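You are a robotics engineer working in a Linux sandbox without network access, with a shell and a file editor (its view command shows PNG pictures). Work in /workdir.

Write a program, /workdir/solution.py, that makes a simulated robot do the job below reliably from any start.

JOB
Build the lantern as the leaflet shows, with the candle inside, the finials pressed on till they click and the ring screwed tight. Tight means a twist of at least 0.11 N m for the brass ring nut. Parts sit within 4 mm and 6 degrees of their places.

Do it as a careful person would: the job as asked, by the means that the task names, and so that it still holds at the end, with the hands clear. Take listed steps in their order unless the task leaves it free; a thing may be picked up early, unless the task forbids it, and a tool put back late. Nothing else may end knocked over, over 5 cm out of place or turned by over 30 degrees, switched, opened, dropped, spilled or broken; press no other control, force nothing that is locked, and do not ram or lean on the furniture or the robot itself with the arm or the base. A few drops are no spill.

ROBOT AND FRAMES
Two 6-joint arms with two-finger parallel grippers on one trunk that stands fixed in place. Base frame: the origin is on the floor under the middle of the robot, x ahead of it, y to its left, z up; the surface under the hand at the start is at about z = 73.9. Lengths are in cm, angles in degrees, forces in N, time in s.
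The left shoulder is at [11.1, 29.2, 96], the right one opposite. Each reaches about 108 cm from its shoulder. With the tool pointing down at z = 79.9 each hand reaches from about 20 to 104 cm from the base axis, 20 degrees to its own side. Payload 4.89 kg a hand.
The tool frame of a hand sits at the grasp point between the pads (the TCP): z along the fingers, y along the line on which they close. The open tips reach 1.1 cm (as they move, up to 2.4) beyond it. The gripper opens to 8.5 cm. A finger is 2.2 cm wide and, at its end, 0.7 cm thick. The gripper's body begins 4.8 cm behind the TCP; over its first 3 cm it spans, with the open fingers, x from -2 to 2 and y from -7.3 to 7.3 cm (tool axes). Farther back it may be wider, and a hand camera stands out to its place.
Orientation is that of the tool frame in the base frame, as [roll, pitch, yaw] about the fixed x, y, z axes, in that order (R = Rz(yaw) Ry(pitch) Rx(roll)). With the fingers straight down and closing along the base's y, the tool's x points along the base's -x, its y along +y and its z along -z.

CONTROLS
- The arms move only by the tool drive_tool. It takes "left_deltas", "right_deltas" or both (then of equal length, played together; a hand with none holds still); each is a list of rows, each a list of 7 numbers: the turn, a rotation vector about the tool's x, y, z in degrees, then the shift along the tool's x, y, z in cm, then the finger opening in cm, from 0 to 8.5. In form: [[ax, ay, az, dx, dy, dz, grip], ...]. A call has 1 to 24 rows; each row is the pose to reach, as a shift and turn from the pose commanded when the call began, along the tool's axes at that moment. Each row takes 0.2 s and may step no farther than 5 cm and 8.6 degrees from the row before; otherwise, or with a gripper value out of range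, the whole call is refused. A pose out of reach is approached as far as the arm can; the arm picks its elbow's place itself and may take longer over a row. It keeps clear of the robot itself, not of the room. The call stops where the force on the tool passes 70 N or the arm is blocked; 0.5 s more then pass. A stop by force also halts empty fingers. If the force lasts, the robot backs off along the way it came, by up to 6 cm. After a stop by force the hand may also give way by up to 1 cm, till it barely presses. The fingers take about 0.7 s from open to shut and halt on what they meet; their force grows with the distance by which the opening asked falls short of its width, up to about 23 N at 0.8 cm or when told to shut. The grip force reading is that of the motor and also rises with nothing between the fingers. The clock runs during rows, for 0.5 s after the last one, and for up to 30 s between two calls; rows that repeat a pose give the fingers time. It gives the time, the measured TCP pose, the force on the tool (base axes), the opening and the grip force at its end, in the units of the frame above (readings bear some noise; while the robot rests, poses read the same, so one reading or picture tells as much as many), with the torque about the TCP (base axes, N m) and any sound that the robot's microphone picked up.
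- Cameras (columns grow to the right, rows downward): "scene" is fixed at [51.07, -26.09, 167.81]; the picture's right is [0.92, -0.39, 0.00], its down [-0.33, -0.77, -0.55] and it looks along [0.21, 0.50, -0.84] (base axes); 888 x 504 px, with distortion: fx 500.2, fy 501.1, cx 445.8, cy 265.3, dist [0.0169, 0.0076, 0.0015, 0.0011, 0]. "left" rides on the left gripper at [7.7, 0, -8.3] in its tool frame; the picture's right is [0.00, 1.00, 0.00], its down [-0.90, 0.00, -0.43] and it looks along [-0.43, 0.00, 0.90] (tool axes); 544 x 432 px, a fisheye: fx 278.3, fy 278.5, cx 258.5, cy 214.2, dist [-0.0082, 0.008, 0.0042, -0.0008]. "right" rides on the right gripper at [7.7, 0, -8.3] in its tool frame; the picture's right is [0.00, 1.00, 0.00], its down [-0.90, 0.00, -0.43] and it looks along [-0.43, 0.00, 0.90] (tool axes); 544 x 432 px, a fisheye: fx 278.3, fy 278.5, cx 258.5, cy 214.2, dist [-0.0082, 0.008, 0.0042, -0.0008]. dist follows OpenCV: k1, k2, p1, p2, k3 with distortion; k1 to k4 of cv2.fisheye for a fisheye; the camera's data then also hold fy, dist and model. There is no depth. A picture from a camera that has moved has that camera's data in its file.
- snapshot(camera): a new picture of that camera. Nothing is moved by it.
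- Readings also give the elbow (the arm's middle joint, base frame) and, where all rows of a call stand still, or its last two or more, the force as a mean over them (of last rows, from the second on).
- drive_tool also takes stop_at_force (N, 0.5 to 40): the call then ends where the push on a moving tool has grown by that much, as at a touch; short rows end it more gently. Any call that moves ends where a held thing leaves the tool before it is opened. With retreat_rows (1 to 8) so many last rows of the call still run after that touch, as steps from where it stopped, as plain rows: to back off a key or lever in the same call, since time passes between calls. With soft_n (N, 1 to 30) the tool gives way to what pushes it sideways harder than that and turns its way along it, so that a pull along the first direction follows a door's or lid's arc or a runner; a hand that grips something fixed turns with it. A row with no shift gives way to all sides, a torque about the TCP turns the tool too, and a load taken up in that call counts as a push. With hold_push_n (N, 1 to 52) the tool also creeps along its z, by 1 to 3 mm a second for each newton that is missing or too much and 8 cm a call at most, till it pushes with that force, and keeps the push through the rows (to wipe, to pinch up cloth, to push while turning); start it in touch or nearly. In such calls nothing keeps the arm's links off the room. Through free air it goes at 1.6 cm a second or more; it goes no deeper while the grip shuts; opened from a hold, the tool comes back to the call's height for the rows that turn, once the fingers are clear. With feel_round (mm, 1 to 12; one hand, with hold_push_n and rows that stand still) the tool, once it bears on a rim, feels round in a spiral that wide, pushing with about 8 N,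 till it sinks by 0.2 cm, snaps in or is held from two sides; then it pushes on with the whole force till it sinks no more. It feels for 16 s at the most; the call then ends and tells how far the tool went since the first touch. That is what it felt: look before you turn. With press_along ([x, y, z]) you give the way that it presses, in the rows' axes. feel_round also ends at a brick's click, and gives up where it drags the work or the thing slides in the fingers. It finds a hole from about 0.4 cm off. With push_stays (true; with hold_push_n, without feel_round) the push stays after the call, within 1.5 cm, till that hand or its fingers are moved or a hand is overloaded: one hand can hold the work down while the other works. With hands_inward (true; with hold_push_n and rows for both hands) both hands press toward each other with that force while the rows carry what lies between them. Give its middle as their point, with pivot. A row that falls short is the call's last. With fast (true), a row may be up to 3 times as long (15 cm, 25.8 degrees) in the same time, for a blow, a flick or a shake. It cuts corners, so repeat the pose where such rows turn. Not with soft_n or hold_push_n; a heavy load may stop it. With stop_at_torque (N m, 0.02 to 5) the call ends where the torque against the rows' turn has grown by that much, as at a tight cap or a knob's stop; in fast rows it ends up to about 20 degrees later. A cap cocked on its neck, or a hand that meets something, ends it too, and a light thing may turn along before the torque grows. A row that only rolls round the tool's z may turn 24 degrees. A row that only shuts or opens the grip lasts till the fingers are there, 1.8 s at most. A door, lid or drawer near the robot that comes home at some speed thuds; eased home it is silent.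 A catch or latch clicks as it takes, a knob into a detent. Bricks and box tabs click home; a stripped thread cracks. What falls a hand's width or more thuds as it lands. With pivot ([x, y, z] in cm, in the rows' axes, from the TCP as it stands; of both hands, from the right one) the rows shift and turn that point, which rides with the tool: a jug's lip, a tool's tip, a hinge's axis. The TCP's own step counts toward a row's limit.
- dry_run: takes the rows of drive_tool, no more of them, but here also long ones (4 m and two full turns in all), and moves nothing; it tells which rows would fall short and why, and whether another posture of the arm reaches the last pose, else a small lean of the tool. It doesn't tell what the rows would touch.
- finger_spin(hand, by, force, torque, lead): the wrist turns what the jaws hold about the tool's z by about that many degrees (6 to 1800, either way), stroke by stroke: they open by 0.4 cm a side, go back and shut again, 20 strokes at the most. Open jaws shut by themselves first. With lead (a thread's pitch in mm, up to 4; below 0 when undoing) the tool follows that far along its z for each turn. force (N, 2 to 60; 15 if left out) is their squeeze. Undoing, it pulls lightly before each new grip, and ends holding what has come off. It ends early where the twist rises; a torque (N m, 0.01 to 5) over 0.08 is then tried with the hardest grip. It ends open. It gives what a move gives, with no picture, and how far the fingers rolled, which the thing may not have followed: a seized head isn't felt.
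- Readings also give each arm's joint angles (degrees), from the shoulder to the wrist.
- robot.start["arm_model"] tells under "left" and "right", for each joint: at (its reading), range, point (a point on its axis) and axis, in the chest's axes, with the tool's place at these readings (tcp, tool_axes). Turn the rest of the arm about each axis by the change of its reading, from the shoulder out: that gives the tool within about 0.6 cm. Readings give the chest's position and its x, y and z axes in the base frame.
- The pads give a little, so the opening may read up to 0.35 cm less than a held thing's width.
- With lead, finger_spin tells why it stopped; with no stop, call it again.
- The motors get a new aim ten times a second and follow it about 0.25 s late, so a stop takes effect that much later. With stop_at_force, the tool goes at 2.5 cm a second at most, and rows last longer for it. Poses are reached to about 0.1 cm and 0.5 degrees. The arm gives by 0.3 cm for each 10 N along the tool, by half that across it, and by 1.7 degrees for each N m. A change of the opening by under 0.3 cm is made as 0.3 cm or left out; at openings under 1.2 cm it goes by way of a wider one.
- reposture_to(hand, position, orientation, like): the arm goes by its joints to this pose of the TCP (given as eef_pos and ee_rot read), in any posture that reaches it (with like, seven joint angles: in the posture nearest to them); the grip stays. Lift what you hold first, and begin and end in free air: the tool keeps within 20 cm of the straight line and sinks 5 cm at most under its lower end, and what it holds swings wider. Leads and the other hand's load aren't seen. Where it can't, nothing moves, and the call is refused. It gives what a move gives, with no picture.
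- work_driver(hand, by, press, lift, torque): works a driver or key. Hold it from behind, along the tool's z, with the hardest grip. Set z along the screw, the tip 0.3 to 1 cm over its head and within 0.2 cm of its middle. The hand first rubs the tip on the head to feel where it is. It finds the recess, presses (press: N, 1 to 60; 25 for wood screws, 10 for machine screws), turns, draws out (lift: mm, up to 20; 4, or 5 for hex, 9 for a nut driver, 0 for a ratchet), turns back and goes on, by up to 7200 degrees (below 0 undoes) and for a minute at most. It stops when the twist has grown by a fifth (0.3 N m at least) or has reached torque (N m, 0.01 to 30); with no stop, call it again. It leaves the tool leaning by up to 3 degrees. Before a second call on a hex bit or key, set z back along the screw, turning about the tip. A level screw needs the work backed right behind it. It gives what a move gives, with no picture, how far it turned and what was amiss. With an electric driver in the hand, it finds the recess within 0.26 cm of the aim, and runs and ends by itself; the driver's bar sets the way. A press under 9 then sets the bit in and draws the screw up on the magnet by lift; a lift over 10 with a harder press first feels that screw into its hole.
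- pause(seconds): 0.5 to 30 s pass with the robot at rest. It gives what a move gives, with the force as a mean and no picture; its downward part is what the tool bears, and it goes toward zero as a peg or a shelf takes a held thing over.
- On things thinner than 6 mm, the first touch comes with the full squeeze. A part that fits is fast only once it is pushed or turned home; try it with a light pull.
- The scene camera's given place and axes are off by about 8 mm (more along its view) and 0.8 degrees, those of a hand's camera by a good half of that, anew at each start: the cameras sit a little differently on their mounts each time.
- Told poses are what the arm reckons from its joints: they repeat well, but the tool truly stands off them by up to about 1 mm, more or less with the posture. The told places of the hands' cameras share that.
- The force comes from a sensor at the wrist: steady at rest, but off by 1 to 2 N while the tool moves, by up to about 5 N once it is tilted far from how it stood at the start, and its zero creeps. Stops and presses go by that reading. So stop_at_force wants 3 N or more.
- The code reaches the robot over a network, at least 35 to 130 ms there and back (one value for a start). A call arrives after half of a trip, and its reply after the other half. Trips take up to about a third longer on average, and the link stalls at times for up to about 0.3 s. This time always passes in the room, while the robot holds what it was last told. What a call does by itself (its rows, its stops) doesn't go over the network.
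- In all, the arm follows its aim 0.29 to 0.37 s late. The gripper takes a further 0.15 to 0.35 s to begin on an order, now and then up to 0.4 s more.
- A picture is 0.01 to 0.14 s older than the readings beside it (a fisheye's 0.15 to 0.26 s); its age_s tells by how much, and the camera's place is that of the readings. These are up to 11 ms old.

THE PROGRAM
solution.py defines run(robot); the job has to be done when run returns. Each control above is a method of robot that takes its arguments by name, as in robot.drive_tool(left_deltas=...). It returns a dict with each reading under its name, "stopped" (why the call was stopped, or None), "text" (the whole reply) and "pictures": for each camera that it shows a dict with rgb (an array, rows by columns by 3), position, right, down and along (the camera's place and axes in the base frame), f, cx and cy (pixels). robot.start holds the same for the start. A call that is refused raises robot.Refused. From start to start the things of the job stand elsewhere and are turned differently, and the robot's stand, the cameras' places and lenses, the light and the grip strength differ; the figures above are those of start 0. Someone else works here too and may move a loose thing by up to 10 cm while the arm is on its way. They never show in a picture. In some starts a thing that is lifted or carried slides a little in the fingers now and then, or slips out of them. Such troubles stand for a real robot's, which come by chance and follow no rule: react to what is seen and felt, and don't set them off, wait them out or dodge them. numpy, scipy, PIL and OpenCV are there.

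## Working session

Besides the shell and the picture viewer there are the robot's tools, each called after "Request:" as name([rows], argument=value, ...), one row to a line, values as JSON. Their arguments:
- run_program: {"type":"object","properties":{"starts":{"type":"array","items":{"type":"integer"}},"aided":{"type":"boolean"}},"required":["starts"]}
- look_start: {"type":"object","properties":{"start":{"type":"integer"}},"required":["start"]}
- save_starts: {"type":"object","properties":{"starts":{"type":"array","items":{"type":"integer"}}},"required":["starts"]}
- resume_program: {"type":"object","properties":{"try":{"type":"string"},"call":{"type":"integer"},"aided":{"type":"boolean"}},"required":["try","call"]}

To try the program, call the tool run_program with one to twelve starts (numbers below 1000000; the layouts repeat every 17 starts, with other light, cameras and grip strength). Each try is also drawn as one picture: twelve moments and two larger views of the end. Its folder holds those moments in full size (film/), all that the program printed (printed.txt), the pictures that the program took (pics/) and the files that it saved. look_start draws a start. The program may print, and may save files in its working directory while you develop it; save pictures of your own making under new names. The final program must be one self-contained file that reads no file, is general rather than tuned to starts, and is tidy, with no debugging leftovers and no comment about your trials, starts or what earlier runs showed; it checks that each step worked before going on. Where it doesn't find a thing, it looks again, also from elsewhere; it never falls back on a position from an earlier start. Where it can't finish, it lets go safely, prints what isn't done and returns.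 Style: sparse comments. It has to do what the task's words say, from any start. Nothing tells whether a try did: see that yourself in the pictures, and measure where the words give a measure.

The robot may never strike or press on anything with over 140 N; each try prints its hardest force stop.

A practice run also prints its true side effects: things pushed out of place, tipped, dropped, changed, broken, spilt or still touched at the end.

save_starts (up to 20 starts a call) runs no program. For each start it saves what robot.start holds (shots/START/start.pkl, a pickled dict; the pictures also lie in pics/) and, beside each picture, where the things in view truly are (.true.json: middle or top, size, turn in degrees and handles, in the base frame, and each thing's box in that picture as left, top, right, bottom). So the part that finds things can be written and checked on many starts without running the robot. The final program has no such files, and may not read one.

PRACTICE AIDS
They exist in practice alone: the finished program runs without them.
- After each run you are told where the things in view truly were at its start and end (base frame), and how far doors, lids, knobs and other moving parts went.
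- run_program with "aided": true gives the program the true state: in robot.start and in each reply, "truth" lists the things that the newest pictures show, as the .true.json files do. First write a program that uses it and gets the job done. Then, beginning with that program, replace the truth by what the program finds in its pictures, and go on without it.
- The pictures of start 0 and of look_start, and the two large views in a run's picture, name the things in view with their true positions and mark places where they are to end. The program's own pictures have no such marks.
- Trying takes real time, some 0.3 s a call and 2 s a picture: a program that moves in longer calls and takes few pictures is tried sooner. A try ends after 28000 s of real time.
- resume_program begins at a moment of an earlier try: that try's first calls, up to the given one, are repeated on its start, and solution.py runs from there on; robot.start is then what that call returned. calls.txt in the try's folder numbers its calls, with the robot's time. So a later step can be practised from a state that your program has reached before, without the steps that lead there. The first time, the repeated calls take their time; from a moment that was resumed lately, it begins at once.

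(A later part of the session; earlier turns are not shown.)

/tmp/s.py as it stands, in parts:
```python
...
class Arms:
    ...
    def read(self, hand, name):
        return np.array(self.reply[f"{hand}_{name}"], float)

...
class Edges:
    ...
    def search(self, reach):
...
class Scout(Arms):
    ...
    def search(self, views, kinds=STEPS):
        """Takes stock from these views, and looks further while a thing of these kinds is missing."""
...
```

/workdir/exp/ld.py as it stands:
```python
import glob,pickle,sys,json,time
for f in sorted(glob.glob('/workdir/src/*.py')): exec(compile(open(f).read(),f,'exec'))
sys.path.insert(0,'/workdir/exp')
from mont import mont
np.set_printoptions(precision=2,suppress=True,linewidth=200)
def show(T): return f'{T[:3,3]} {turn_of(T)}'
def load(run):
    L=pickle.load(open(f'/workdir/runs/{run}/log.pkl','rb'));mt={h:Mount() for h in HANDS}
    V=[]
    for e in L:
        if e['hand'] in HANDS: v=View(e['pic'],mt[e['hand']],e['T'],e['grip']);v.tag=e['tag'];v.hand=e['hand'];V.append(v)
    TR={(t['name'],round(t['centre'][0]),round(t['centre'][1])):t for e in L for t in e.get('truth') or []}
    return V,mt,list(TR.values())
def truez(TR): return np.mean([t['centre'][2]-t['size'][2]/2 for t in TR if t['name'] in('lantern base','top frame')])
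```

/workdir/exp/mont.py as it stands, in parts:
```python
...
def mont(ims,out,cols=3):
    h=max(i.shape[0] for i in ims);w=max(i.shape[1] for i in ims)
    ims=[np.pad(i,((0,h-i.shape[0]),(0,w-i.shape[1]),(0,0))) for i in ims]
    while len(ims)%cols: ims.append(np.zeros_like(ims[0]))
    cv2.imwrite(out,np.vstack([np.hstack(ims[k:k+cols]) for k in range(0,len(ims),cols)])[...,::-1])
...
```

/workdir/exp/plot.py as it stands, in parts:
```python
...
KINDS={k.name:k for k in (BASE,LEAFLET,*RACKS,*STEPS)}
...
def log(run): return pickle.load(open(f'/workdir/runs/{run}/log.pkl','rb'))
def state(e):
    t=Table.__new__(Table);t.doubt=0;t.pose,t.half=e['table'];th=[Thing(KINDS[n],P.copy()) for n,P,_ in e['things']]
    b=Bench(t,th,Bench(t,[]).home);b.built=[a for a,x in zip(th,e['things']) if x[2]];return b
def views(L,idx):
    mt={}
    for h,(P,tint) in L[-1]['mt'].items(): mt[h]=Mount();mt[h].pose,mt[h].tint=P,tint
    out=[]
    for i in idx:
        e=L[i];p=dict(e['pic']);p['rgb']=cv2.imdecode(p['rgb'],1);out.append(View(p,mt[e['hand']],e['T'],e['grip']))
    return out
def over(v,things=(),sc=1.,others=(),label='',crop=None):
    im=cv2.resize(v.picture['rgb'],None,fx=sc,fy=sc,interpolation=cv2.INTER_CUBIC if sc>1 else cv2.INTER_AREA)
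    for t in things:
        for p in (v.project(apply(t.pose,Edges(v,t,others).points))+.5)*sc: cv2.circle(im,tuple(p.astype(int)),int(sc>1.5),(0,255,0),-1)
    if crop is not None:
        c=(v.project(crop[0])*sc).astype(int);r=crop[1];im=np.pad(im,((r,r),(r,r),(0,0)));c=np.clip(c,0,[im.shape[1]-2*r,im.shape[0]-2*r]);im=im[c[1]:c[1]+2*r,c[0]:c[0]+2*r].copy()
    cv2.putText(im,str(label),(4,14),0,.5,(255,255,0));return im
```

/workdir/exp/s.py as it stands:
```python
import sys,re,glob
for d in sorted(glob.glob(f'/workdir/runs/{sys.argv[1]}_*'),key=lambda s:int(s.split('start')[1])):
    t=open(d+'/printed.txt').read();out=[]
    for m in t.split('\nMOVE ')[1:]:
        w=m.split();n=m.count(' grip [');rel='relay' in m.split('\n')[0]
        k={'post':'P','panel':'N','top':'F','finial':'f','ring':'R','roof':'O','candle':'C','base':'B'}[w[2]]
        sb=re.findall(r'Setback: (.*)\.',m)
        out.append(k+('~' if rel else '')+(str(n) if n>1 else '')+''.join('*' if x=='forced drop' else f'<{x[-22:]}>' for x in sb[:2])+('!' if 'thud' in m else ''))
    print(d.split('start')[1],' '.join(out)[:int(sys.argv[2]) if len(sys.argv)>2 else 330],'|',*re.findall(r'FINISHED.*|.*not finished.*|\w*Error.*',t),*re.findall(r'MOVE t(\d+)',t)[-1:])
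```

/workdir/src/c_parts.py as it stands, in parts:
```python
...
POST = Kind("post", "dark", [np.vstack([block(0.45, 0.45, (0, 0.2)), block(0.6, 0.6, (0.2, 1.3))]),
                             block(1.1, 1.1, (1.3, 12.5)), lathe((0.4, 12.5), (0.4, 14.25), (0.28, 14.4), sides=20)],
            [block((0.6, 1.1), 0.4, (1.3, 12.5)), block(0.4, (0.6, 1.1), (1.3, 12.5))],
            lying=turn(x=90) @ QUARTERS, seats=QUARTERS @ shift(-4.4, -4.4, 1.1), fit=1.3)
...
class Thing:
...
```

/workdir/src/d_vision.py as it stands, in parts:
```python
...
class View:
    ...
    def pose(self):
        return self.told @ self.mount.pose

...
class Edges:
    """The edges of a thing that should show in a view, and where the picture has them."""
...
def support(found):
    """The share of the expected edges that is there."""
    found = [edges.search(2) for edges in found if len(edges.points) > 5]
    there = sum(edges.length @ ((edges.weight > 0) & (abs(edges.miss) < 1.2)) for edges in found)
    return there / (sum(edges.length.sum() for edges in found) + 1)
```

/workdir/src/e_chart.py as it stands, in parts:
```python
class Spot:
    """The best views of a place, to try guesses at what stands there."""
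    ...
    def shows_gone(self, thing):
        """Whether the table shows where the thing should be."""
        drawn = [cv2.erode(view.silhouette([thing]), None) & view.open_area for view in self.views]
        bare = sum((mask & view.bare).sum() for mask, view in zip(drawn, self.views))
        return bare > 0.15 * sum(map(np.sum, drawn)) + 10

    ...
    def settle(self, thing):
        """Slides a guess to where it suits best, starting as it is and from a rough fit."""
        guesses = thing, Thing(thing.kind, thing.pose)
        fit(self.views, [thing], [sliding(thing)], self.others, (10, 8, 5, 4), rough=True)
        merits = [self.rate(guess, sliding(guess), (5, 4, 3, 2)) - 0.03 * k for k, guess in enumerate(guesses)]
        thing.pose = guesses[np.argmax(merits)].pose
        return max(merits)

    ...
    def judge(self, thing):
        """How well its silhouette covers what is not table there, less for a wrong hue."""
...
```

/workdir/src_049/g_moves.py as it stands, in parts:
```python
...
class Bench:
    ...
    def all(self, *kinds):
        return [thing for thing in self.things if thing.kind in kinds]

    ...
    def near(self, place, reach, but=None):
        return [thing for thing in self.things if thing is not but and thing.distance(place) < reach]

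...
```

Request:
run_program(starts=[221,222,223,227], aided=true)

```text
start 221: the program ran to its end; ended at 1237 s after 535 calls; force stops 0; side effects: none; picture: runs/051_start221/film.png
truly, at the start (base frame, cm): lantern base middle [85.6, 26.1, 75.7], turned -173.0 degrees; grooved post middle [81.6, 58.8, 82.2], turned -79.0 degrees; lantern panel middle [89.0, 12.5, 80.6], turned 15.0 degrees; grooved post middle [82.7, 53.3, 82.2], turned 101.0 degrees; lantern panel middle [90.1, 8.1, 80.6], turned 15.0 degrees; grooved post middle [83.7, 47.8, 82.2], turned 11.0 degrees; lantern panel middle [91.3, 3.6, 80.6], turned 15.0 degrees; grooved post middle [84.8, 42.3, 82.2], turned -169.0 degrees; lantern panel middle [92.4, -0.8, 80.6], turned 15.0 degrees; battery candle middle [70.1, 14.1, 77.3], turned -36.0 degrees; top frame middle [74.2, 1.7, 75.0], turned 113.0 degrees; lantern roof middle [79.9, -15.1, 77.5], turned -82.0 degrees; pointed finial middle [70.2, 38.0, 75.3], turned 72.0 degrees; pointed finial middle [63.5, 46.0, 75.3], turned -179.0 degrees; pointed finial middle [74.8, 42.6, 75.3], turned -132.0 degrees; pointed finial middle [68.6, 57.2, 75.3], turned 92.0 degrees
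truly, at the end (base frame, cm): lantern base middle [71.1, 19.6, 75.7], turned -39.0 degrees; grooved post middle [64.9, 19.0, 82.8], turned -42.0 degrees; lantern panel middle [74.5, 16.8, 82.4], turned 50.0 degrees; grooved post middle [71.7, 13.3, 82.8], turned 51.0 degrees; lantern panel middle [74.0, 22.9, 82.4], turned 141.0 degrees; lantern panel middle [68.3, 16.1, 82.4], turned 140.0 degrees; grooved post middle [77.3, 20.2, 82.8], turned 141.0 degrees; battery candle middle [71.1, 19.5, 78.3], turned 52.0 degrees; top frame middle [71.2, 19.5, 88.6], turned -40.0 degrees; lantern roof middle [71.2, 19.4, 91.3], turned 51.0 degrees; pointed finial middle [77.3, 20.2, 90.4], turned 57.0 degrees; pointed finial middle [64.9, 19.0, 90.4], turned 30.0 degrees; pointed finial middle [71.7, 13.4, 90.5], turned -137.0 degrees; pointed finial middle [70.5, 25.7, 90.5], turned 60.0 degrees; brass ring nut middle [71.2, 19.4, 95.6], turned -79.0 degrees

start 222: the program ran to its end; ended at 2438 s after 1090 calls; force stops 0; side effects: none; picture: runs/051_start222/film.png
truly, at the start (base frame, cm): lantern base middle [77.5, -45.3, 75.9], turned -127.0 degrees; grooved post middle [99.1, -17.8, 82.4], turned -127.0 degrees; lantern panel middle [68.7, -53.7, 80.8], turned -36.0 degrees; grooved post middle [95.8, -22.2, 82.4], turned 53.0 degrees; lantern panel middle [66.0, -57.5, 80.8], turned -36.0 degrees; grooved post middle [92.4, -26.7, 82.4], turned -37.0 degrees; lantern panel middle [63.3, -61.2, 80.8], turned -36.0 degrees; grooved post middle [89.0, -31.2, 82.4], turned 143.0 degrees; lantern panel middle [60.6, -64.9, 80.8], turned -36.0 degrees; battery candle middle [99.3, -2.0, 77.5], turned 102.0 degrees; top frame middle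 [50.1, -49.0, 75.2], turned -53.0 degrees; lantern roof middle [42.9, -69.8, 77.8], turned 164.0 degrees; pointed finial middle [66.8, -39.5, 75.6], turned -133.0 degrees; pointed finial middle [88.5, -15.5, 75.6], turned 135.0 degrees; pointed finial middle [82.0, -27.1, 75.6], turned 96.0 degrees; pointed finial middle [92.3, -37.5, 75.6], turned -128.0 degrees
truly, at the end (base frame, cm): lantern base middle [65.2, -85.4, 75.9], turned -104.0 degrees; grooved post middle [60.9, -84.4, 82.3], turned -16.0 degrees; lantern panel middle [68.7, -53.7, 80.8], turned -36.0 degrees; grooved post middle [62.1, -79.3, 83.1], turned -104.0 degrees; lantern panel middle [66.0, -57.5, 80.8], turned -36.0 degrees; grooved post middle [68.5, -90.7, 83.0], turned 76.0 degrees; lantern panel middle [63.3, -61.2, 80.8], turned -36.0 degrees; grooved post middle [70.5, -82.2, 83.0], turned 165.0 degrees; lantern panel middle [60.6, -64.9, 80.8], turned -36.0 degrees; battery candle middle [65.2, -85.4, 78.5], turned -26.0 degrees; top frame middle [50.1, -49.0, 75.2], turned -53.0 degrees; lantern roof middle [42.9, -69.8, 77.8], turned 164.0 degrees; pointed finial middle [66.8, -39.5, 75.6], turned -133.0 degrees; pointed finial middle [88.5, -15.5, 75.6], turned 135.0 degrees; pointed finial middle [82.0, -27.1, 75.6], turned 96.0 degrees; pointed finial middle [92.4, -37.6, 75.6], turned -110.0 degrees

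start 223: the program ran to its end; ended at 1138 s after 493 calls; force stops 0; side effects: none; picture: runs/051_start223/film.png
truly, at the start (base frame, cm): lantern base middle [79.9, -3.0, 74.7], turned 14.0 degrees; grooved post middle [82.4, 32.5, 81.2], turned -72.0 degrees; lantern panel middle [86.5, -29.4, 79.6], turned -26.0 degrees; grooved post middle [84.2, 27.2, 81.2], turned 108.0 degrees; lantern panel middle [84.5, -33.5, 79.6], turned -26.0 degrees; grooved post middle [85.9, 21.8, 81.2], turned 18.0 degrees; lantern panel middle [82.5, -37.7, 79.6], turned -26.0 degrees; grooved post middle [87.7, 16.5, 81.2], turned -162.0 degrees; lantern panel middle [80.5, -41.8, 79.6], turned -26.0 degrees; battery candle middle [59.0, -18.4, 76.3], turned 170.0 degrees; top frame middle [68.5, -25.0, 74.0], turned 168.0 degrees; lantern roof middle [61.6, -39.8, 76.5], turned 104.0 degrees; pointed finial middle [72.3, 11.5, 74.3], turned -97.0 degrees; pointed finial middle [60.6, -2.1, 74.3], turned 112.0 degrees; pointed finial middle [100.1, 34.9, 74.3], turned 148.0 degrees; pointed finial middle [90.8, 8.0, 74.3], turned -3.0 degrees
truly, at the end (base frame, cm): lantern base middle [79.8, -3.0, 74.7], turned 14.0 degrees; grooved post middle [85.2, -6.2, 81.8], turned 103.0 degrees; lantern panel middle [84.1, -1.9, 81.4], turned 104.0 degrees; grooved post middle [74.5, 0.2, 81.8], turned -75.0 degrees; lantern panel middle [78.8, 1.3, 81.4], turned 13.0 degrees; grooved post middle [76.6, -8.3, 81.8], turned 14.0 degrees; lantern panel middle [80.9, -7.3, 81.4], turned 13.0 degrees; grooved post middle [83.0, 2.3, 81.8], turned -166.0 degrees; lantern panel middle [75.5, -4.1, 81.4], turned -77.0 degrees; battery candle middle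 [79.9, -3.1, 77.3], turned -63.0 degrees; top frame middle [79.9, -2.9, 87.6], turned -166.0 degrees; lantern roof middle [79.9, -2.9, 90.3], turned 13.0 degrees; pointed finial middle [76.6, -8.3, 89.5], turned -51.0 degrees; pointed finial middle [85.2, -6.2, 89.5], turned -129.0 degrees; pointed finial middle [74.5, 0.2, 89.5], turned 147.0 degrees; pointed finial middle [83.0, 2.3, 89.5], turned 138.0 degrees

start 227: the program ran to its end; ended at 1244 s after 631 calls; force stops 0; side effects: none; picture: runs/051_start227/film.png
truly, at the start (base frame, cm): lantern base middle [82.4, 22.1, 74.7], turned -85.0 degrees; grooved post middle [83.3, 52.3, 81.2], turned -74.0 degrees; lantern panel middle [90.9, -6.3, 79.6], turned 9.0 degrees; grooved post middle [84.9, 46.9, 81.2], turned 106.0 degrees; lantern panel middle [91.6, -10.8, 79.6], turned 9.0 degrees; grooved post middle [86.4, 41.5, 81.2], turned 16.0 degrees; lantern panel middle [92.2, -15.4, 79.6], turned 9.0 degrees; grooved post middle [88.0, 36.2, 81.2], turned -164.0 degrees; lantern panel middle [92.9, -19.9, 79.6], turned 9.0 degrees; battery candle middle [72.4, 37.8, 76.3], turned 177.0 degrees; top frame middle [83.6, 3.6, 74.0], turned 10.0 degrees; lantern roof middle [91.9, -29.8, 76.5], turned -58.0 degrees; pointed finial middle [90.7, 61.4, 74.3], turned -119.0 degrees; pointed finial middle [64.7, 55.7, 74.3], turned -170.0 degrees; pointed finial middle [72.6, 31.9, 74.3], turned -169.0 degrees; pointed finial middle [74.2, 4.4, 74.3], turned -16.0 degrees
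truly, at the end (base frame, cm): lantern base middle [78.4, -7.1, 74.7], turned -172.0 degrees; grooved post middle [83.4, -10.9, 81.8], turned 97.0 degrees; lantern panel middle [74.0, -7.6, 81.4], turned -83.0 degrees; grooved post middle [74.6, -12.0, 81.8], turned 7.0 degrees; lantern panel middle [79.1, -11.4, 81.4], turned 7.0 degrees; grooved post middle [73.4, -3.3, 81.8], turned -82.0 degrees; lantern panel middle [77.8, -2.7, 81.4], turned 7.0 degrees; lantern panel middle [82.8, -6.5, 81.4], turned -83.0 degrees; battery candle middle [78.5, -7.1, 77.3], turned -80.0 degrees; top frame middle [78.4, -7.0, 87.6], turned -83.0 degrees; lantern roof middle [78.4, -7.0, 90.3], turned 97.0 degrees; pointed finial middle [82.2, -2.1, 89.5], turned 121.0 degrees; pointed finial middle [74.6, -12.0, 89.5], turned -98.0 degrees; pointed finial middle [83.4, -10.9, 89.5], turned -119.0 degrees; pointed finial middle [73.4, -3.3, 89.5], turned 150.0 degrees; brass ring nut middle [78.4, -7.0, 94.6], turned 127.0 degrees
```

```bash
cd /workdir && python exp/s.py 051 400; cat > exp/t67.py <<'E'
import glob,re,sys
for f in sorted(glob.glob(f'runs/{sys.argv[1]}*/printed.txt')):
    for n,blk in enumerate(open(f).read().split('\nMOVE ')[1:]):
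        head=blk.split('\n')[0];kind=re.search(r'c\d+ (.*?) (left|right)',head)[1]
        m=re.search('SLID.*',blk);g=re.findall(r'#(\d+)  grip \[([^\]]*)\]',blk)
        if m and g: print(f[14:-12],n+1,kind,m[0][5:],'#'+g[0][0],g[0][1].split()[::2],len(g),[float(x) for x in re.findall(r'at_forc4 STOP d\[[^\]]*? ([-0-9.]+) *\]',blk)][:10],re.findall(r'Setback: (.{0,30})',blk)[:2])
E
python exp/t67.py 051
```

```text
221 C~ B~ C P P2 P8 P N N N N F f f f2 f~ f<ped out of the fingers> f O R~ R~ R | FINISHED [] 1234.0 1001
222 B~<ped out of the fingers> B~ C P P P3 P<not stayed in its seat> P~<st is not where it was> P<st is not where it was><e brought to its place> P<st is not where it was> P~<st is not where it was><e brought to its place> P~<st is not where it was><e brought to its place> P~<st is not where it was><e brought to its place> P<st is not where it was><e brought to its place> | FINISHED ['1 x post to place'] 2426.7 2143
223 C<gers missed the candle> C P P2 P P N N N N F f f~ f<ped out of the fingers> f f~ f f~ f O R~ R | FINISHED [] 1134.4 892
227 F~ B~ C P13 P14 P P20 N N N N F f f f~ f f~ f O R~ R | FINISHED [] 1240.8 1015
221 5 post 1.72 x-0.37 w0.8 #28 ['-0.06', '0.01'] 2 [1.94, 0.76] []
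221 6 post 2.51 x-0.24 w-2.7 #32 ['-0.02', '-0.2'] 8 [4.2, 1.59, 1.6, 1.57, 1.58, 1.54, 1.6, 0.28] []
221 12 top frame 0.26 x-0.09 w-0.2 #57 ['-0.18', '0.24'] 1 [0.29] []
221 13 finial 0.15 x0.04 w0.0 #60 ['0.11', '0.21'] 1 [0.95] []
221 17 finial 0.20 x0.07 w-0.2 #77 ['0.06', '0.38'] 1 [0.77] ['a part slipped out of the fing']
221 22 ring nut 0.68 x-0.19 w-0.3 #97 ['0.02', '0.42'] 1 [1.01] []
222 3 candle 0.66 x0.16 w0.8 #21 ['-0.46', '0.97'] 1 [] []
222 5 post 2.17 x-0.06 w0.1 #27 ['0.02', '2.38'] 1 [0.37] []
222 6 post 1.66 x0.39 w1.6 #30 ['-0.26', '1.84'] 3 [1.38, 3.61, 0.32] []
222 7 post 2.11 x-0.04 w-1.5 #35 ['-1.31', '2.13'] 1 [1.14] ['the post has not stayed in its']
223 2 candle 0.96 x0.24 w1.1 #23 ['0.12', '1.17'] 1 [] []
223 4 post 1.62 x-0.37 w-0.4 #29 ['-0.04', '-0.2'] 2 [3.4, 0.33] []
223 5 post 1.69 x0.36 w-1.3 #33 ['0.03', '1.99'] 1 [] []
223 6 post 2.43 x-0.25 w0.3 #36 ['-0.01', '2.03'] 1 [0.66] []
223 9 panel 1.00 x0.17 w1.8 #45 ['0.06', '1.08'] 1 [0.32] []
223 12 finial 0.26 x0.10 w-0.2 #54 ['0.27', '0.26'] 1 [0.93] []
223 19 finial 0.11 x0.01 w-0.1 #76 ['0.16', '0.1'] 1 [0.91] []
223 22 ring nut 0.87 x-0.03 w0.3 #84 ['0.02', '0.92'] 1 [0.58] []
227 3 candle 0.52 x0.03 w-0.3 #20 ['-0.07', '0.34'] 1 [0.5] []
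227 4 post 2.05 x0.11 w1.3 #23 ['-0.74', '2.06'] 13 [1.37, 1.39, 1.4, 1.33, 1.41, 1.42, 1.36, 1.44, 1.46, 1.46] []
227 5 post 2.02 x0.01 w-2.3 #38 ['0.06', '1.91'] 14 [1.63, 1.69, 1.61, 1.61, 1.72, 1.67, 3.7, 1.59, 1.48, 1.46] []
227 6 post 2.27 x0.08 w-0.8 #54 ['-0.05', '2.22'] 1 [] []
227 7 post 2.39 x-0.20 w2.4 #57 ['0.01', '-0.2'] 20 [2.67, 1.67, 1.75, 2.98, 1.61, 1.63, 1.69, 1.76, 1.69, 1.74] []
227 8 panel 0.93 x-0.23 w-0.1 #79 ['0.', '0.42'] 1 [0.91] []
227 9 panel 1.24 x0.15 w-1.4 #82 ['0.28', '2.09'] 1 [] []
227 10 panel 1.37 x0.26 w-0.3 #85 ['0.22', '1.56'] 1 [0.23] []
227 12 top frame 0.37 x0.03 w0.4 #91 ['0.01', '0.41'] 1 [0.36] []
227 21 ring nut 0.51 x0.15 w-0.9 #119 ['-0.01', '0.8'] 1 [0.42] []
```

```bash
cd /workdir && awk '/^MOVE/{c++} c>=7 && c<=11' runs/051_start222/printed.txt | cut -c1-120 | grep -v "  rate"| head -60; cat > exp/t60.py <<'E'
exec(open('/workdir/exp/plot.py').read())
L=log(sys.argv[1]);ims=[];idx=eval(sys.argv[2]);at=np.array(eval(sys.argv[4]));kind=KINDS[sys.argv[3]]
for i,v in zip(idx,views(L,idx)):
    b=state(L[i]);ts=[t for t in b.all(kind) if t not in b.built]
    ims.append(over(v,ts,float(sys.argv[5]),b.things,label=f'{i}',crop=(at,260)))
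mont(ims,'v/a.png',3)
E
python exp/t60.py 051_start222 "35,36,37,38,41,42" post "61,-84,82" 1.5
```

```text
MOVE t320.6 c138 post right cost 5.1 lean 30/30 [ 99. -18.  82.]->[ 60. -89.  76.] 
  #34  place [-0.05  0.02 -0.04] 0.3 [0.75]
  SLID 2.11 x-0.04 w-1.5
  #35  grip [-1.31 -0.    2.13][-0.1 -1.1 -0. ] [0.81] 
  lantern [-0.   -0.09  0.03] 0.2 0.88 0.65
   c152 at_forc4 STOP d[ 0.02 -0.04  1.14] z90.88 F[2. 2. 2.] M0.09 w2.2 
   c153 at_forc7 STOP d[ 0.01 -0.03  1.14] z90.88 F[1. 2. 2.] M0.04 w2.2 
   c154 at_forc10 STOP d[ 0.   -0.02  1.14] z90.88 F[1. 2. 2.] M0.06 w2.2 
  #36  seated False [0.19] [-0.    0.01 -0.01] 0.4
  seated False [0.28] [-0.03  0.38  0.08] 1.7
Setback: the post has not stayed in its seat.
  fallen post [ 60.9 -84.4  82.3] [0.16 0.64 0.75] 0.39 49
  fallen post [ 60.9 -84.4  82.3] [0.16 0.64 0.75] 0.39 49
  fallen post [ 59.9 -84.2  81.8] [-0.31 -0.4  -0.86] 0.1 54
  fallen post [ 60.1 -83.7  82.4] [-0.32 -0.31 -0.9 ] 0.11 54
  fallen post [ 59.1 -80.5  79. ] [-0.23  0.81 -0.54] 0.3 67
  fallen post [ 60.1 -86.7  79.3] [-0.91  0.4   0.09] -0.55 67
  ident post [ 58.4 -73.6  75.8] -0.0 0.85
  fallen post [ 58.8 -72.3  78.9] [-0.14  0.94 -0.3 ] 0.26 72
  fallen post [ 59.4 -87.4  80.9] [-0.74  0.55  0.38] -0.39 72
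  ident post [ 58.4 -73.6  75.8] -0.0 0.85
SEARCHED 535.5 76 missing []

MOVE t535.5 c237 post right cost 25.2 lean 0/0 [ 58. -74.  76.]->[ 73. -30.  76.] relay
  #76Setback: the post is not where it was.
  fallen post [ 60.9 -84.5  82.4] [0.16 0.63 0.76] 0.44 86
  fallen post [ 59.9 -85.1  84.5] [0.12 0.6  0.79] 0.23 91
  fallen post [ 60.2 -85.3  82.8] [-0.07 -0.53 -0.85] 0.33 91
  ident post [ 54.4 -77.1  75.8] -0.0 0.61
  fallen post [ 59.8 -74.6  80.8] [ 0.24 -0.57  0.78] 0.42 104
  fallen post [ 60.9 -87.5  79. ] [-0.95  0.31 -0.07] -0.3 104
SEARCHED 664.9 104 missing []

MOVE t664.9 c296 post right cost 9.5 lean 25/40 [ 60. -75.  81.]->[ 60. -89.  76.] 
  #104Setback: the post is not where it was.
  fallen post [ 60.8 -82.3  85.9] [-0.36  0.12  0.92] 0.06 122
  fallen post [ 59.7 -83.5  81.6] [0.39 0.17 0.9 ] -0.26 122
  fallen post [ 57.4 -76.5  89.5] [-0.82  0.32  0.47] -0.41 127
  fallen post [ 60.8 -81.8  80.4] [ 0.95  0.1  -0.31] -0.34 127
SEARCHED 778.2 127 missing ['post']
Setback: no post is found that can be brought to its place.
  ident top frame [ 50.1 -49.   75.2] 1.0 0.81
  ident roof [ 42.9 -69.8  77.8] 1.0 0.96
  ident ring nut [ 61.5 -31.1  75.5] -0.2 0.81
  fallen post [ 60.9 -84.4  82.4] [0.16 0.64 0.76] 0.39 140
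  fallen post [ 60.8 -84.4  82.4] [0.16 0.64 0.75] 0.39 140
  fallen post [ 60.9 -84.5  82.3] [0.16 0.64 0.75] 0.4 153
  fallen post [ 60.8 -84.5  82.3] [0.16 0.64 0.75] 0.39 153
SEARCHED 894.3 153 missing []

MOVE t894.3 c399 post right cost 9.1 lean 2/40 [ 61. -84.  82.]->[ 60. -89.  76.] 
  #153Setback: the post is not where it was.
  fallen post [ 80.5 -73.5 101.9] [ 0.92 -0.36  0.17] -1.19 168
  fallen post [ 60.4 -85.3  80.9] [-0.15 -0.64 -0.76] -0.06 168
  fallen post [ 60.8 -84.4  82.4] [0.16 0.64 0.75] 0.39 181
  fallen post [ 60.8 -84.4  82.4] [0.16 0.64 0.75] 0.39 181
SEARCHED 1014.1 181 missing []

MOVE t1014.1 c457 post right cost 9.6 lean 4/45 [ 61. -84.  82.]->[ 89. -31.  75.] relay
  #181Setback: the post is not where it was.
```

View /workdir/v/a.png

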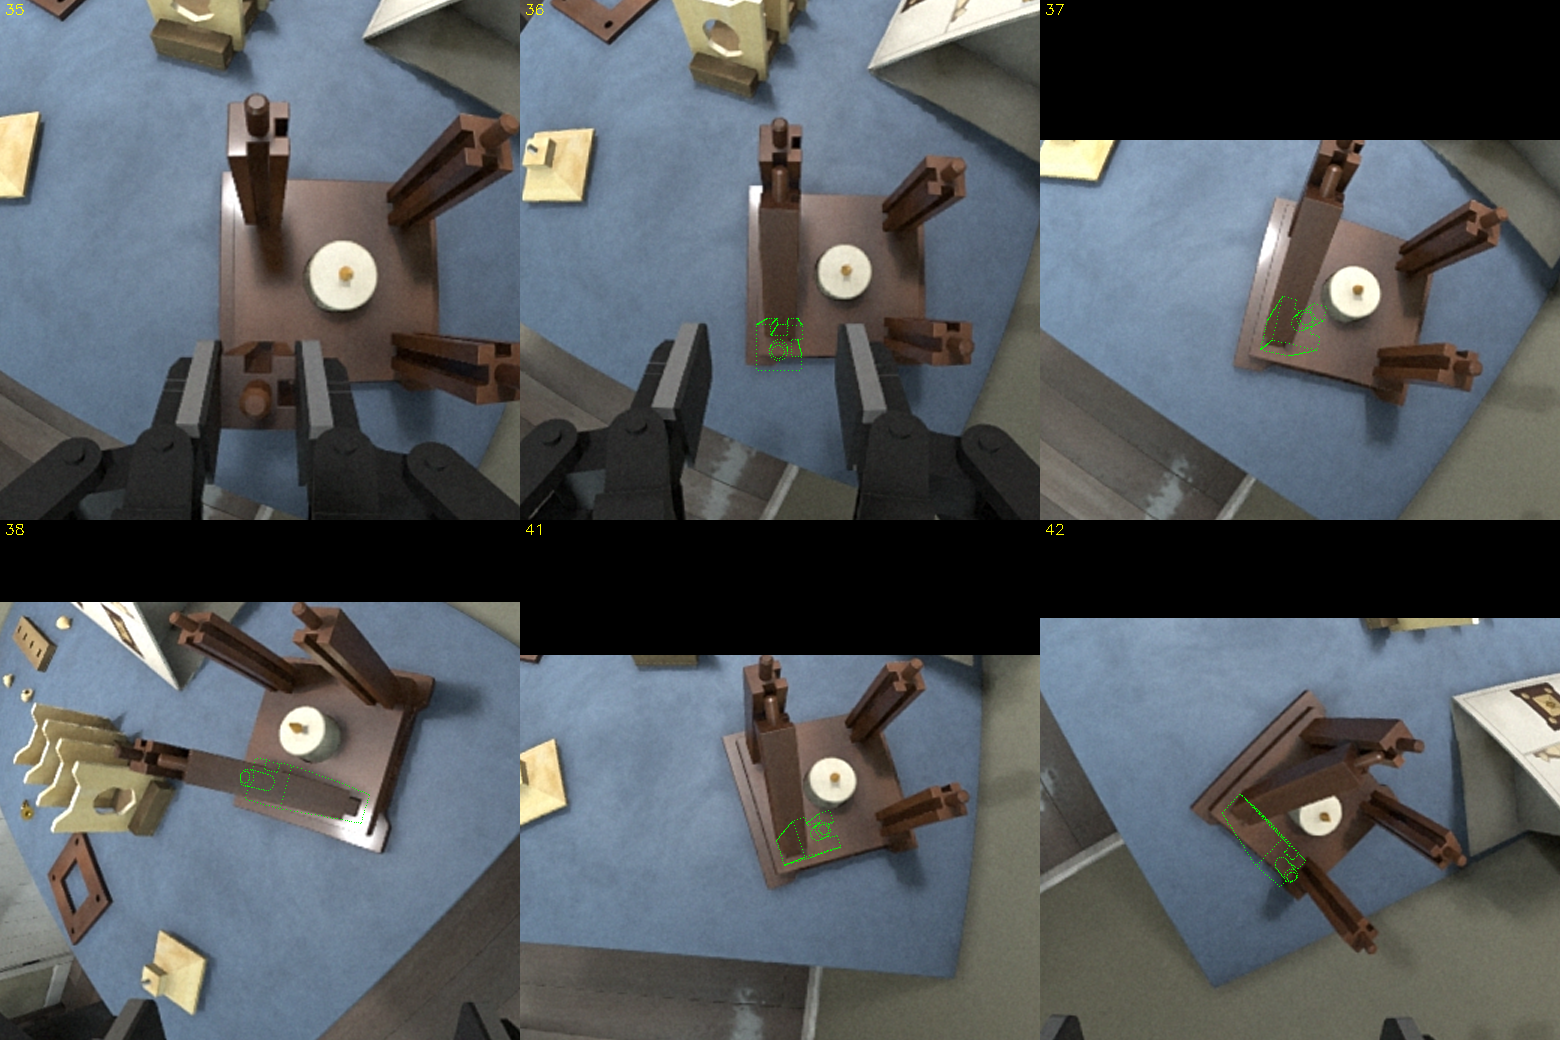

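```bash
cd /workdir && grep -n "^class Traces" -A140 src/e_chart.py | cut -d- -f2- ; grep -n "def search" -A62 src/h_scout.py | cut -d- -f2-
```

```text
138:class Traces:
    """What the views show of a missing thing, however it may lie."""
    CELL = 0.3

    def __init__(self, views, table, known, kind):
        self.views, self.table, self.known, self.kind = views, table, known, kind
        self.signs, self.depths = [], []
        dark = kind.colour == "dark"
        alike = np.uint8([(thing.kind.colour == "dark") == dark or thing.kind is LEAFLET for thing in known])
        corners = block(*table.half - 1, 0)[[0, 2, 6, 4, 0]]
        rim = np.vstack([np.linspace(a, b, 40) for a, b in itertools.pairwise(corners)])
        for view in views:
            beyond = cv2.fillPoly(np.ones_like(view.bare), [view.project(apply(table.pose, rim)).astype(np.int32)], 0)
            front, depth = view.foremost(known)
            expected = cv2.dilate(np.where(front < 0, beyond, alike[front]), np.ones((5, 5)))
            sign = np.where(view.coloured(kind.colour), 1.0 - expected, -1.0 - view.bare) * view.open_area
            self.signs.append(cv2.GaussianBlur(sign.astype(np.float32), (0, 0), 1))
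            self.depths.append(depth)

    def readings(self, points):
        """For each view, how much it speaks for the thing being at these points, and whether it shows them."""
        for view, sign, depth in zip(self.views, self.signs, self.depths):
            pixels = view.project(points)
            in_front = norm(points - view.eye) < sample(depth, pixels, cv2.INTER_NEAREST)
            yield sample(sign, pixels), view.shows(pixels) & in_front

    def at(self, points):
        return sum((sign * seen for sign, seen in self.readings(points)), 0 * points[..., 0])

    def places(self):
        points = self.table.grid(1.0)[:, None, :3, 3] + np.arange(0.6, 18)[:, None] * UP
        weight = self.at(points)
        for _ in range(2):
            if weight.max() > 1.5:
                strong = points[weight > 0.7 * weight.max()][:2000]
                close = norm(strong[:, None] - strong) < self.kind.shape.radius
                place = strong[close[close.sum(1).argmax()]].mean(0)
                yield place
                weight[norm(points - place) < self.kind.shape.radius + 2] = 0

    def guesses(self, place):
        """Unlike poses about a place that cover the most traces, found by climbing from many random ones."""
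        shape, chance = self.kind.shape, np.random.default_rng(0)
        ticks = np.arange(-1.5 * shape.radius - 2, 1.5 * shape.radius + 2, self.CELL)
        cells = place + np.stack(np.meshgrid(ticks, ticks, ticks, indexing="ij"), axis=-1)
        field, above = np.full(cells.shape[:3], -6.0), cells[..., 2] > self.table.height - 0.1
        field[above] = self.at(cells[above])
        for other in self.known:
            test = (field > -2) & (norm(cells - other.centre) < other.kind.shape.radius)
            field[test] -= 6 * (other.distance(cells[test]) < -0.1)
        body = np.vstack([shape.inner[:80], chance.permutation(shape.edge_samples[0])[:40]]) - shape.centre
        count = 1500
        axes = Rotation.random(count, chance).as_matrix()
        middle = place + chance.normal(0, shape.radius / 4, (count, 3))
        for size in shape.radius / 5 * 0.62 ** np.arange(6):
            smooth, merit = ndimage.gaussian_filter(field, size / self.CELL / 3), np.full(count, -np.inf)
            for _ in range(40):
                turned = Rotation.from_rotvec(chance.normal(0, size / shape.radius, (count, 3))).as_matrix() @ axes
                moved = middle + chance.normal(0, size / 2, (count, 3))
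                points = body @ turned.transpose(0, 2, 1) + moved[:, None]
                index = ((points - cells[0, 0, 0]) / self.CELL).round().astype(int)
                value = smooth.take(np.ravel_multi_index(index.T, smooth.shape, mode="clip")).mean(0)
                better = value > merit
                axes[better], middle[better], merit[better] = turned[better], moved[better], value[better]
            count = count * 2 // 3
            axes, middle = (values[np.argsort(-merit)[:count]] for values in (axes, middle))
        poses = np.tile(np.eye(4), (count, 1, 1))
        poses[:, :3, :3], poses[:, :3, 3] = axes, middle - axes @ shape.centre
        while len(poses):
            yield Thing(self.kind, poses[0])
            distance, swing = gap(poses[:, None], poses[0] @ self.kind.twins)
            poses = poses[((distance > 1) | (swing > 20)).all(1)]

    def rate(self, thing, spot):
        """Fits a guess and tells how well its edges and colour suit, less where it floats or sinks into something."""
        edges, = fit(spot.views, [thing], [Play([thing], [1, 1, 1, 15, 15, 15])], spot.others, (6, 4, 3, 2, 2))
        gaps = [min(other.distance(thing.ridges).min(), thing.distance(other.ridges).min()) for other in spot.others]
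        room = min(gaps + [thing.ridges[:, 2].min() - self.table.height])
        inside = apply(thing.pose, self.kind.shape.inner)
        signs = np.hstack([sign[seen] for sign, seen in self.readings(inside)] + [-1] * 10)
        return 0.8 * edges + np.minimum(signs, 0.2).mean() - max(abs(room) - 0.1, 0) / 3

    def best(self, place):
        """The likeliest pose about a place, bettered by jolting it, and how well it suits."""
        spot = Spot(self.views, place, [other for other in self.known if other.distance(place) < 20])
        found = [(self.rate(thing, spot), thing) for thing in itertools.islice(self.guesses(place), 10)]
        chance, middle = np.random.default_rng(0), shift(*self.kind.shape.centre)
        for count in range(45):
            found.sort(key=lambda pair: -pair[0])
            if found[0][0] < count / 100 - 0.1:
                break
            jolt = shift(*chance.normal(0, 0.5, 3)) @ turn(*chance.normal(0, 30 / self.kind.shape.radius, 3))
            spin = turn(z=chance.normal(0, 15) * (self.kind is POST))
            pose = found[count % 3][1].pose @ middle @ jolt @ spin @ inv(middle)
            thing = Thing(self.kind, pose @ REVERSED[self.kind] if count % 4 == 0 and self.kind in REVERSED else pose)
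            found.append((self.rate(thing, spot), thing))
        return max(found, key=lambda pair: pair[0])


def groove_votes(views, post, others):
    """For each quarter turn of a post, how many views show its faces grooved or plain as they would be."""
    probes = np.array([(1.1, y, z) for z in np.arange(3, 11.6, 0.5) for y in (-0.72, -0.2, 0.2, 0.72)])
    faces = np.zeros(4)
    for view, (k, face) in itertools.product(views, enumerate(post.pose @ QUARTERS)):
        points = apply(face, probes)
        pixels = view.project(points)
        seen = np.all([view.shows(pixels)] + [~thing.hides(view.eye, points) for thing in others], axis=0)
        light = np.log(sample(view.balanced, pixels)[:, 0] + 0.003).reshape(-1, 4)[seen.reshape(-1, 4).all(1)]
        if len(light) > 2 and angle(view.eye - post.centre, face[:3, 0]) < 82 and norm(pixels[-1] - pixels[-4]) > 8:
            contrast = abs(np.median(light[:, 1:3] - light[:, ::3].mean(1)[:, None], axis=0)).max()
            faces[k] += np.clip((contrast - 0.38) / 0.2, -1, 1)
    return faces + np.roll(faces, -1)
124:    def search(self, views, kinds=STEPS):
        """Takes stock from these views, and looks further while a thing of these kinds is missing."""
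        def missing():
            return [kind for kind in self.bench.missing() if kind in kinds]

        for widely in (False, True):
            if widely and missing():
                views = self.sweep()
                track(self.bench, views)
            chart = find_resting(self.bench, views, close=False)
            for kind in missing():
                traces = Traces(views, self.bench.table, self.bench.things, kind)
                for place in [*traces.places(), *chart.blind_spots()[:4 * widely]]:
                    if kind in missing():
                        find_near(self.bench, self.circle(place, 28, 5, upright=28), kind, 0.45 - 0.1 * widely)
        self.find_grooves(views)

    def review(self):
        """Takes stock of all the loose parts anew."""
        views = self.sweep()
        track(self.bench, views)
        for thing in self.bench.loose(*STEPS):
            self.bench.strike(thing)
        self.search(views)

    def find_grooves(self, views):
        """Tells how the posts are turned; one that is set in the wrong way round counts as loose."""
        for post in [post for post in self.bench.all(POST) if post not in self.grooved]:
            close = []
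            for _ in range(8):
                votes = groove_votes(views + close, post, self.bench.near(post.centre, 15, post))
                if np.diff(np.sort(votes))[-1] > 1.9:
                    break
                close += self.look(apply(post.pose, [0, 0, 9]), 27, close, novelty=8, upright=45)
            post.pose, views = post.pose @ QUARTERS[votes.argmax()], views + close
            if not post.tilted:
                self.grooved.add(post)
            if votes.argmax() and post in self.bench.built:
                self.bench.built.remove(post)


def find_large(views):
    """The table and, roughly, the large things on it, each with the parts that it holds."""
    table = Table(views, TABLE_HEIGHT)
    chart, groups = Chart(views, table), []
    for kind in LARGE:
        for thing in chart.guesses(kind)[:1]:
            chart.explain(thing)
            groups.append([thing] + [Thing(RACKS[kind], thing.pose @ slot) for slot in kind.seats if kind in RACKS])
    return table, groups


def calibrate(views, table, groups, mounts):
    things = sum(groups, [])
    marks = [thing for thing in things if thing.kind is not LEAFLET]
    plays = [sliding(*group) for group in groups] + [Play([mount], [0.6] * 6, np.eye(4)) for mount in mounts]
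    plays.append(Play(things + [table], [0, 0, 2, 0, 0, 0], np.eye(4)))
    fit(views, marks, plays, things, (16, 14, 12, 10, 8, 6, 4, 4), rough=True)
    for thing in things:
        if thing.kind is LEAFLET:
            fit(views, [thing], [sliding(thing)], things, (12, 8, 6, 4), rough=True)
        if thing.kind is BASE:
            turn_to_fit(views, [thing], things)
```

```bash
cd /workdir && cat > /tmp/t.py <<'E'
exec(open('/workdir/exp/plot.py').read())
L=log('051_start222');ims=[];idx=[i for i,e in enumerate(L) if e['tag']=='pick' and i>70][:6]
for i,v in zip(idx,views(L,idx)):
    b=state(L[i]);t,=[t for t in b.all(POST) if t not in b.built]
    s=Spot([v],t.centre,b.near(t.centre,15,t));g=Thing(POST,t.pose);m=s.settle(g);print(i,m,g.centre-t.centre,s.shows_gone(g),s.judge(g),support([Edges(v,t,s.others)]),t.pose[:3,0])
    ims.append(over(v,[t],1.5,b.things,label=f'{i}',crop=(t.centre,260)))
mont(ims,'v/a.png',3)
E
python /tmp/t.py
```

```text
76 0.0 [ 0.07  0.   -0.  ] True -0.36395452978719517 0.13107485082542397 [-0.  0. -1.]
104 0.0 [-0.09  0.07 -0.  ] True 0.03678551216751556 0.09463702878461747 [-0.5  -0.76 -0.4 ]
153 0.11702686131280807 [ 0.11 -0.5   0.  ] False -0.3640720662234904 0.36149442821407635 [ 0.96 -0.29  0.04]
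181 0.24081638300401367 [-0.02 -0.01 -0.  ] False -0.3640720662234904 0.5716830470398302 [ 0.97 -0.25  0.01]
281 0.31907956759566225 [0.01 0.01 0.  ] False -0.3640720662234904 0.6418612837805415 [ 0.96 -0.27  0.03]
350 0.26918050398901483 [ 0.32 -0.    0.  ] False 0.3749354054959009 0.21983539518494882 [ 0.82  0.23 -0.53]
```

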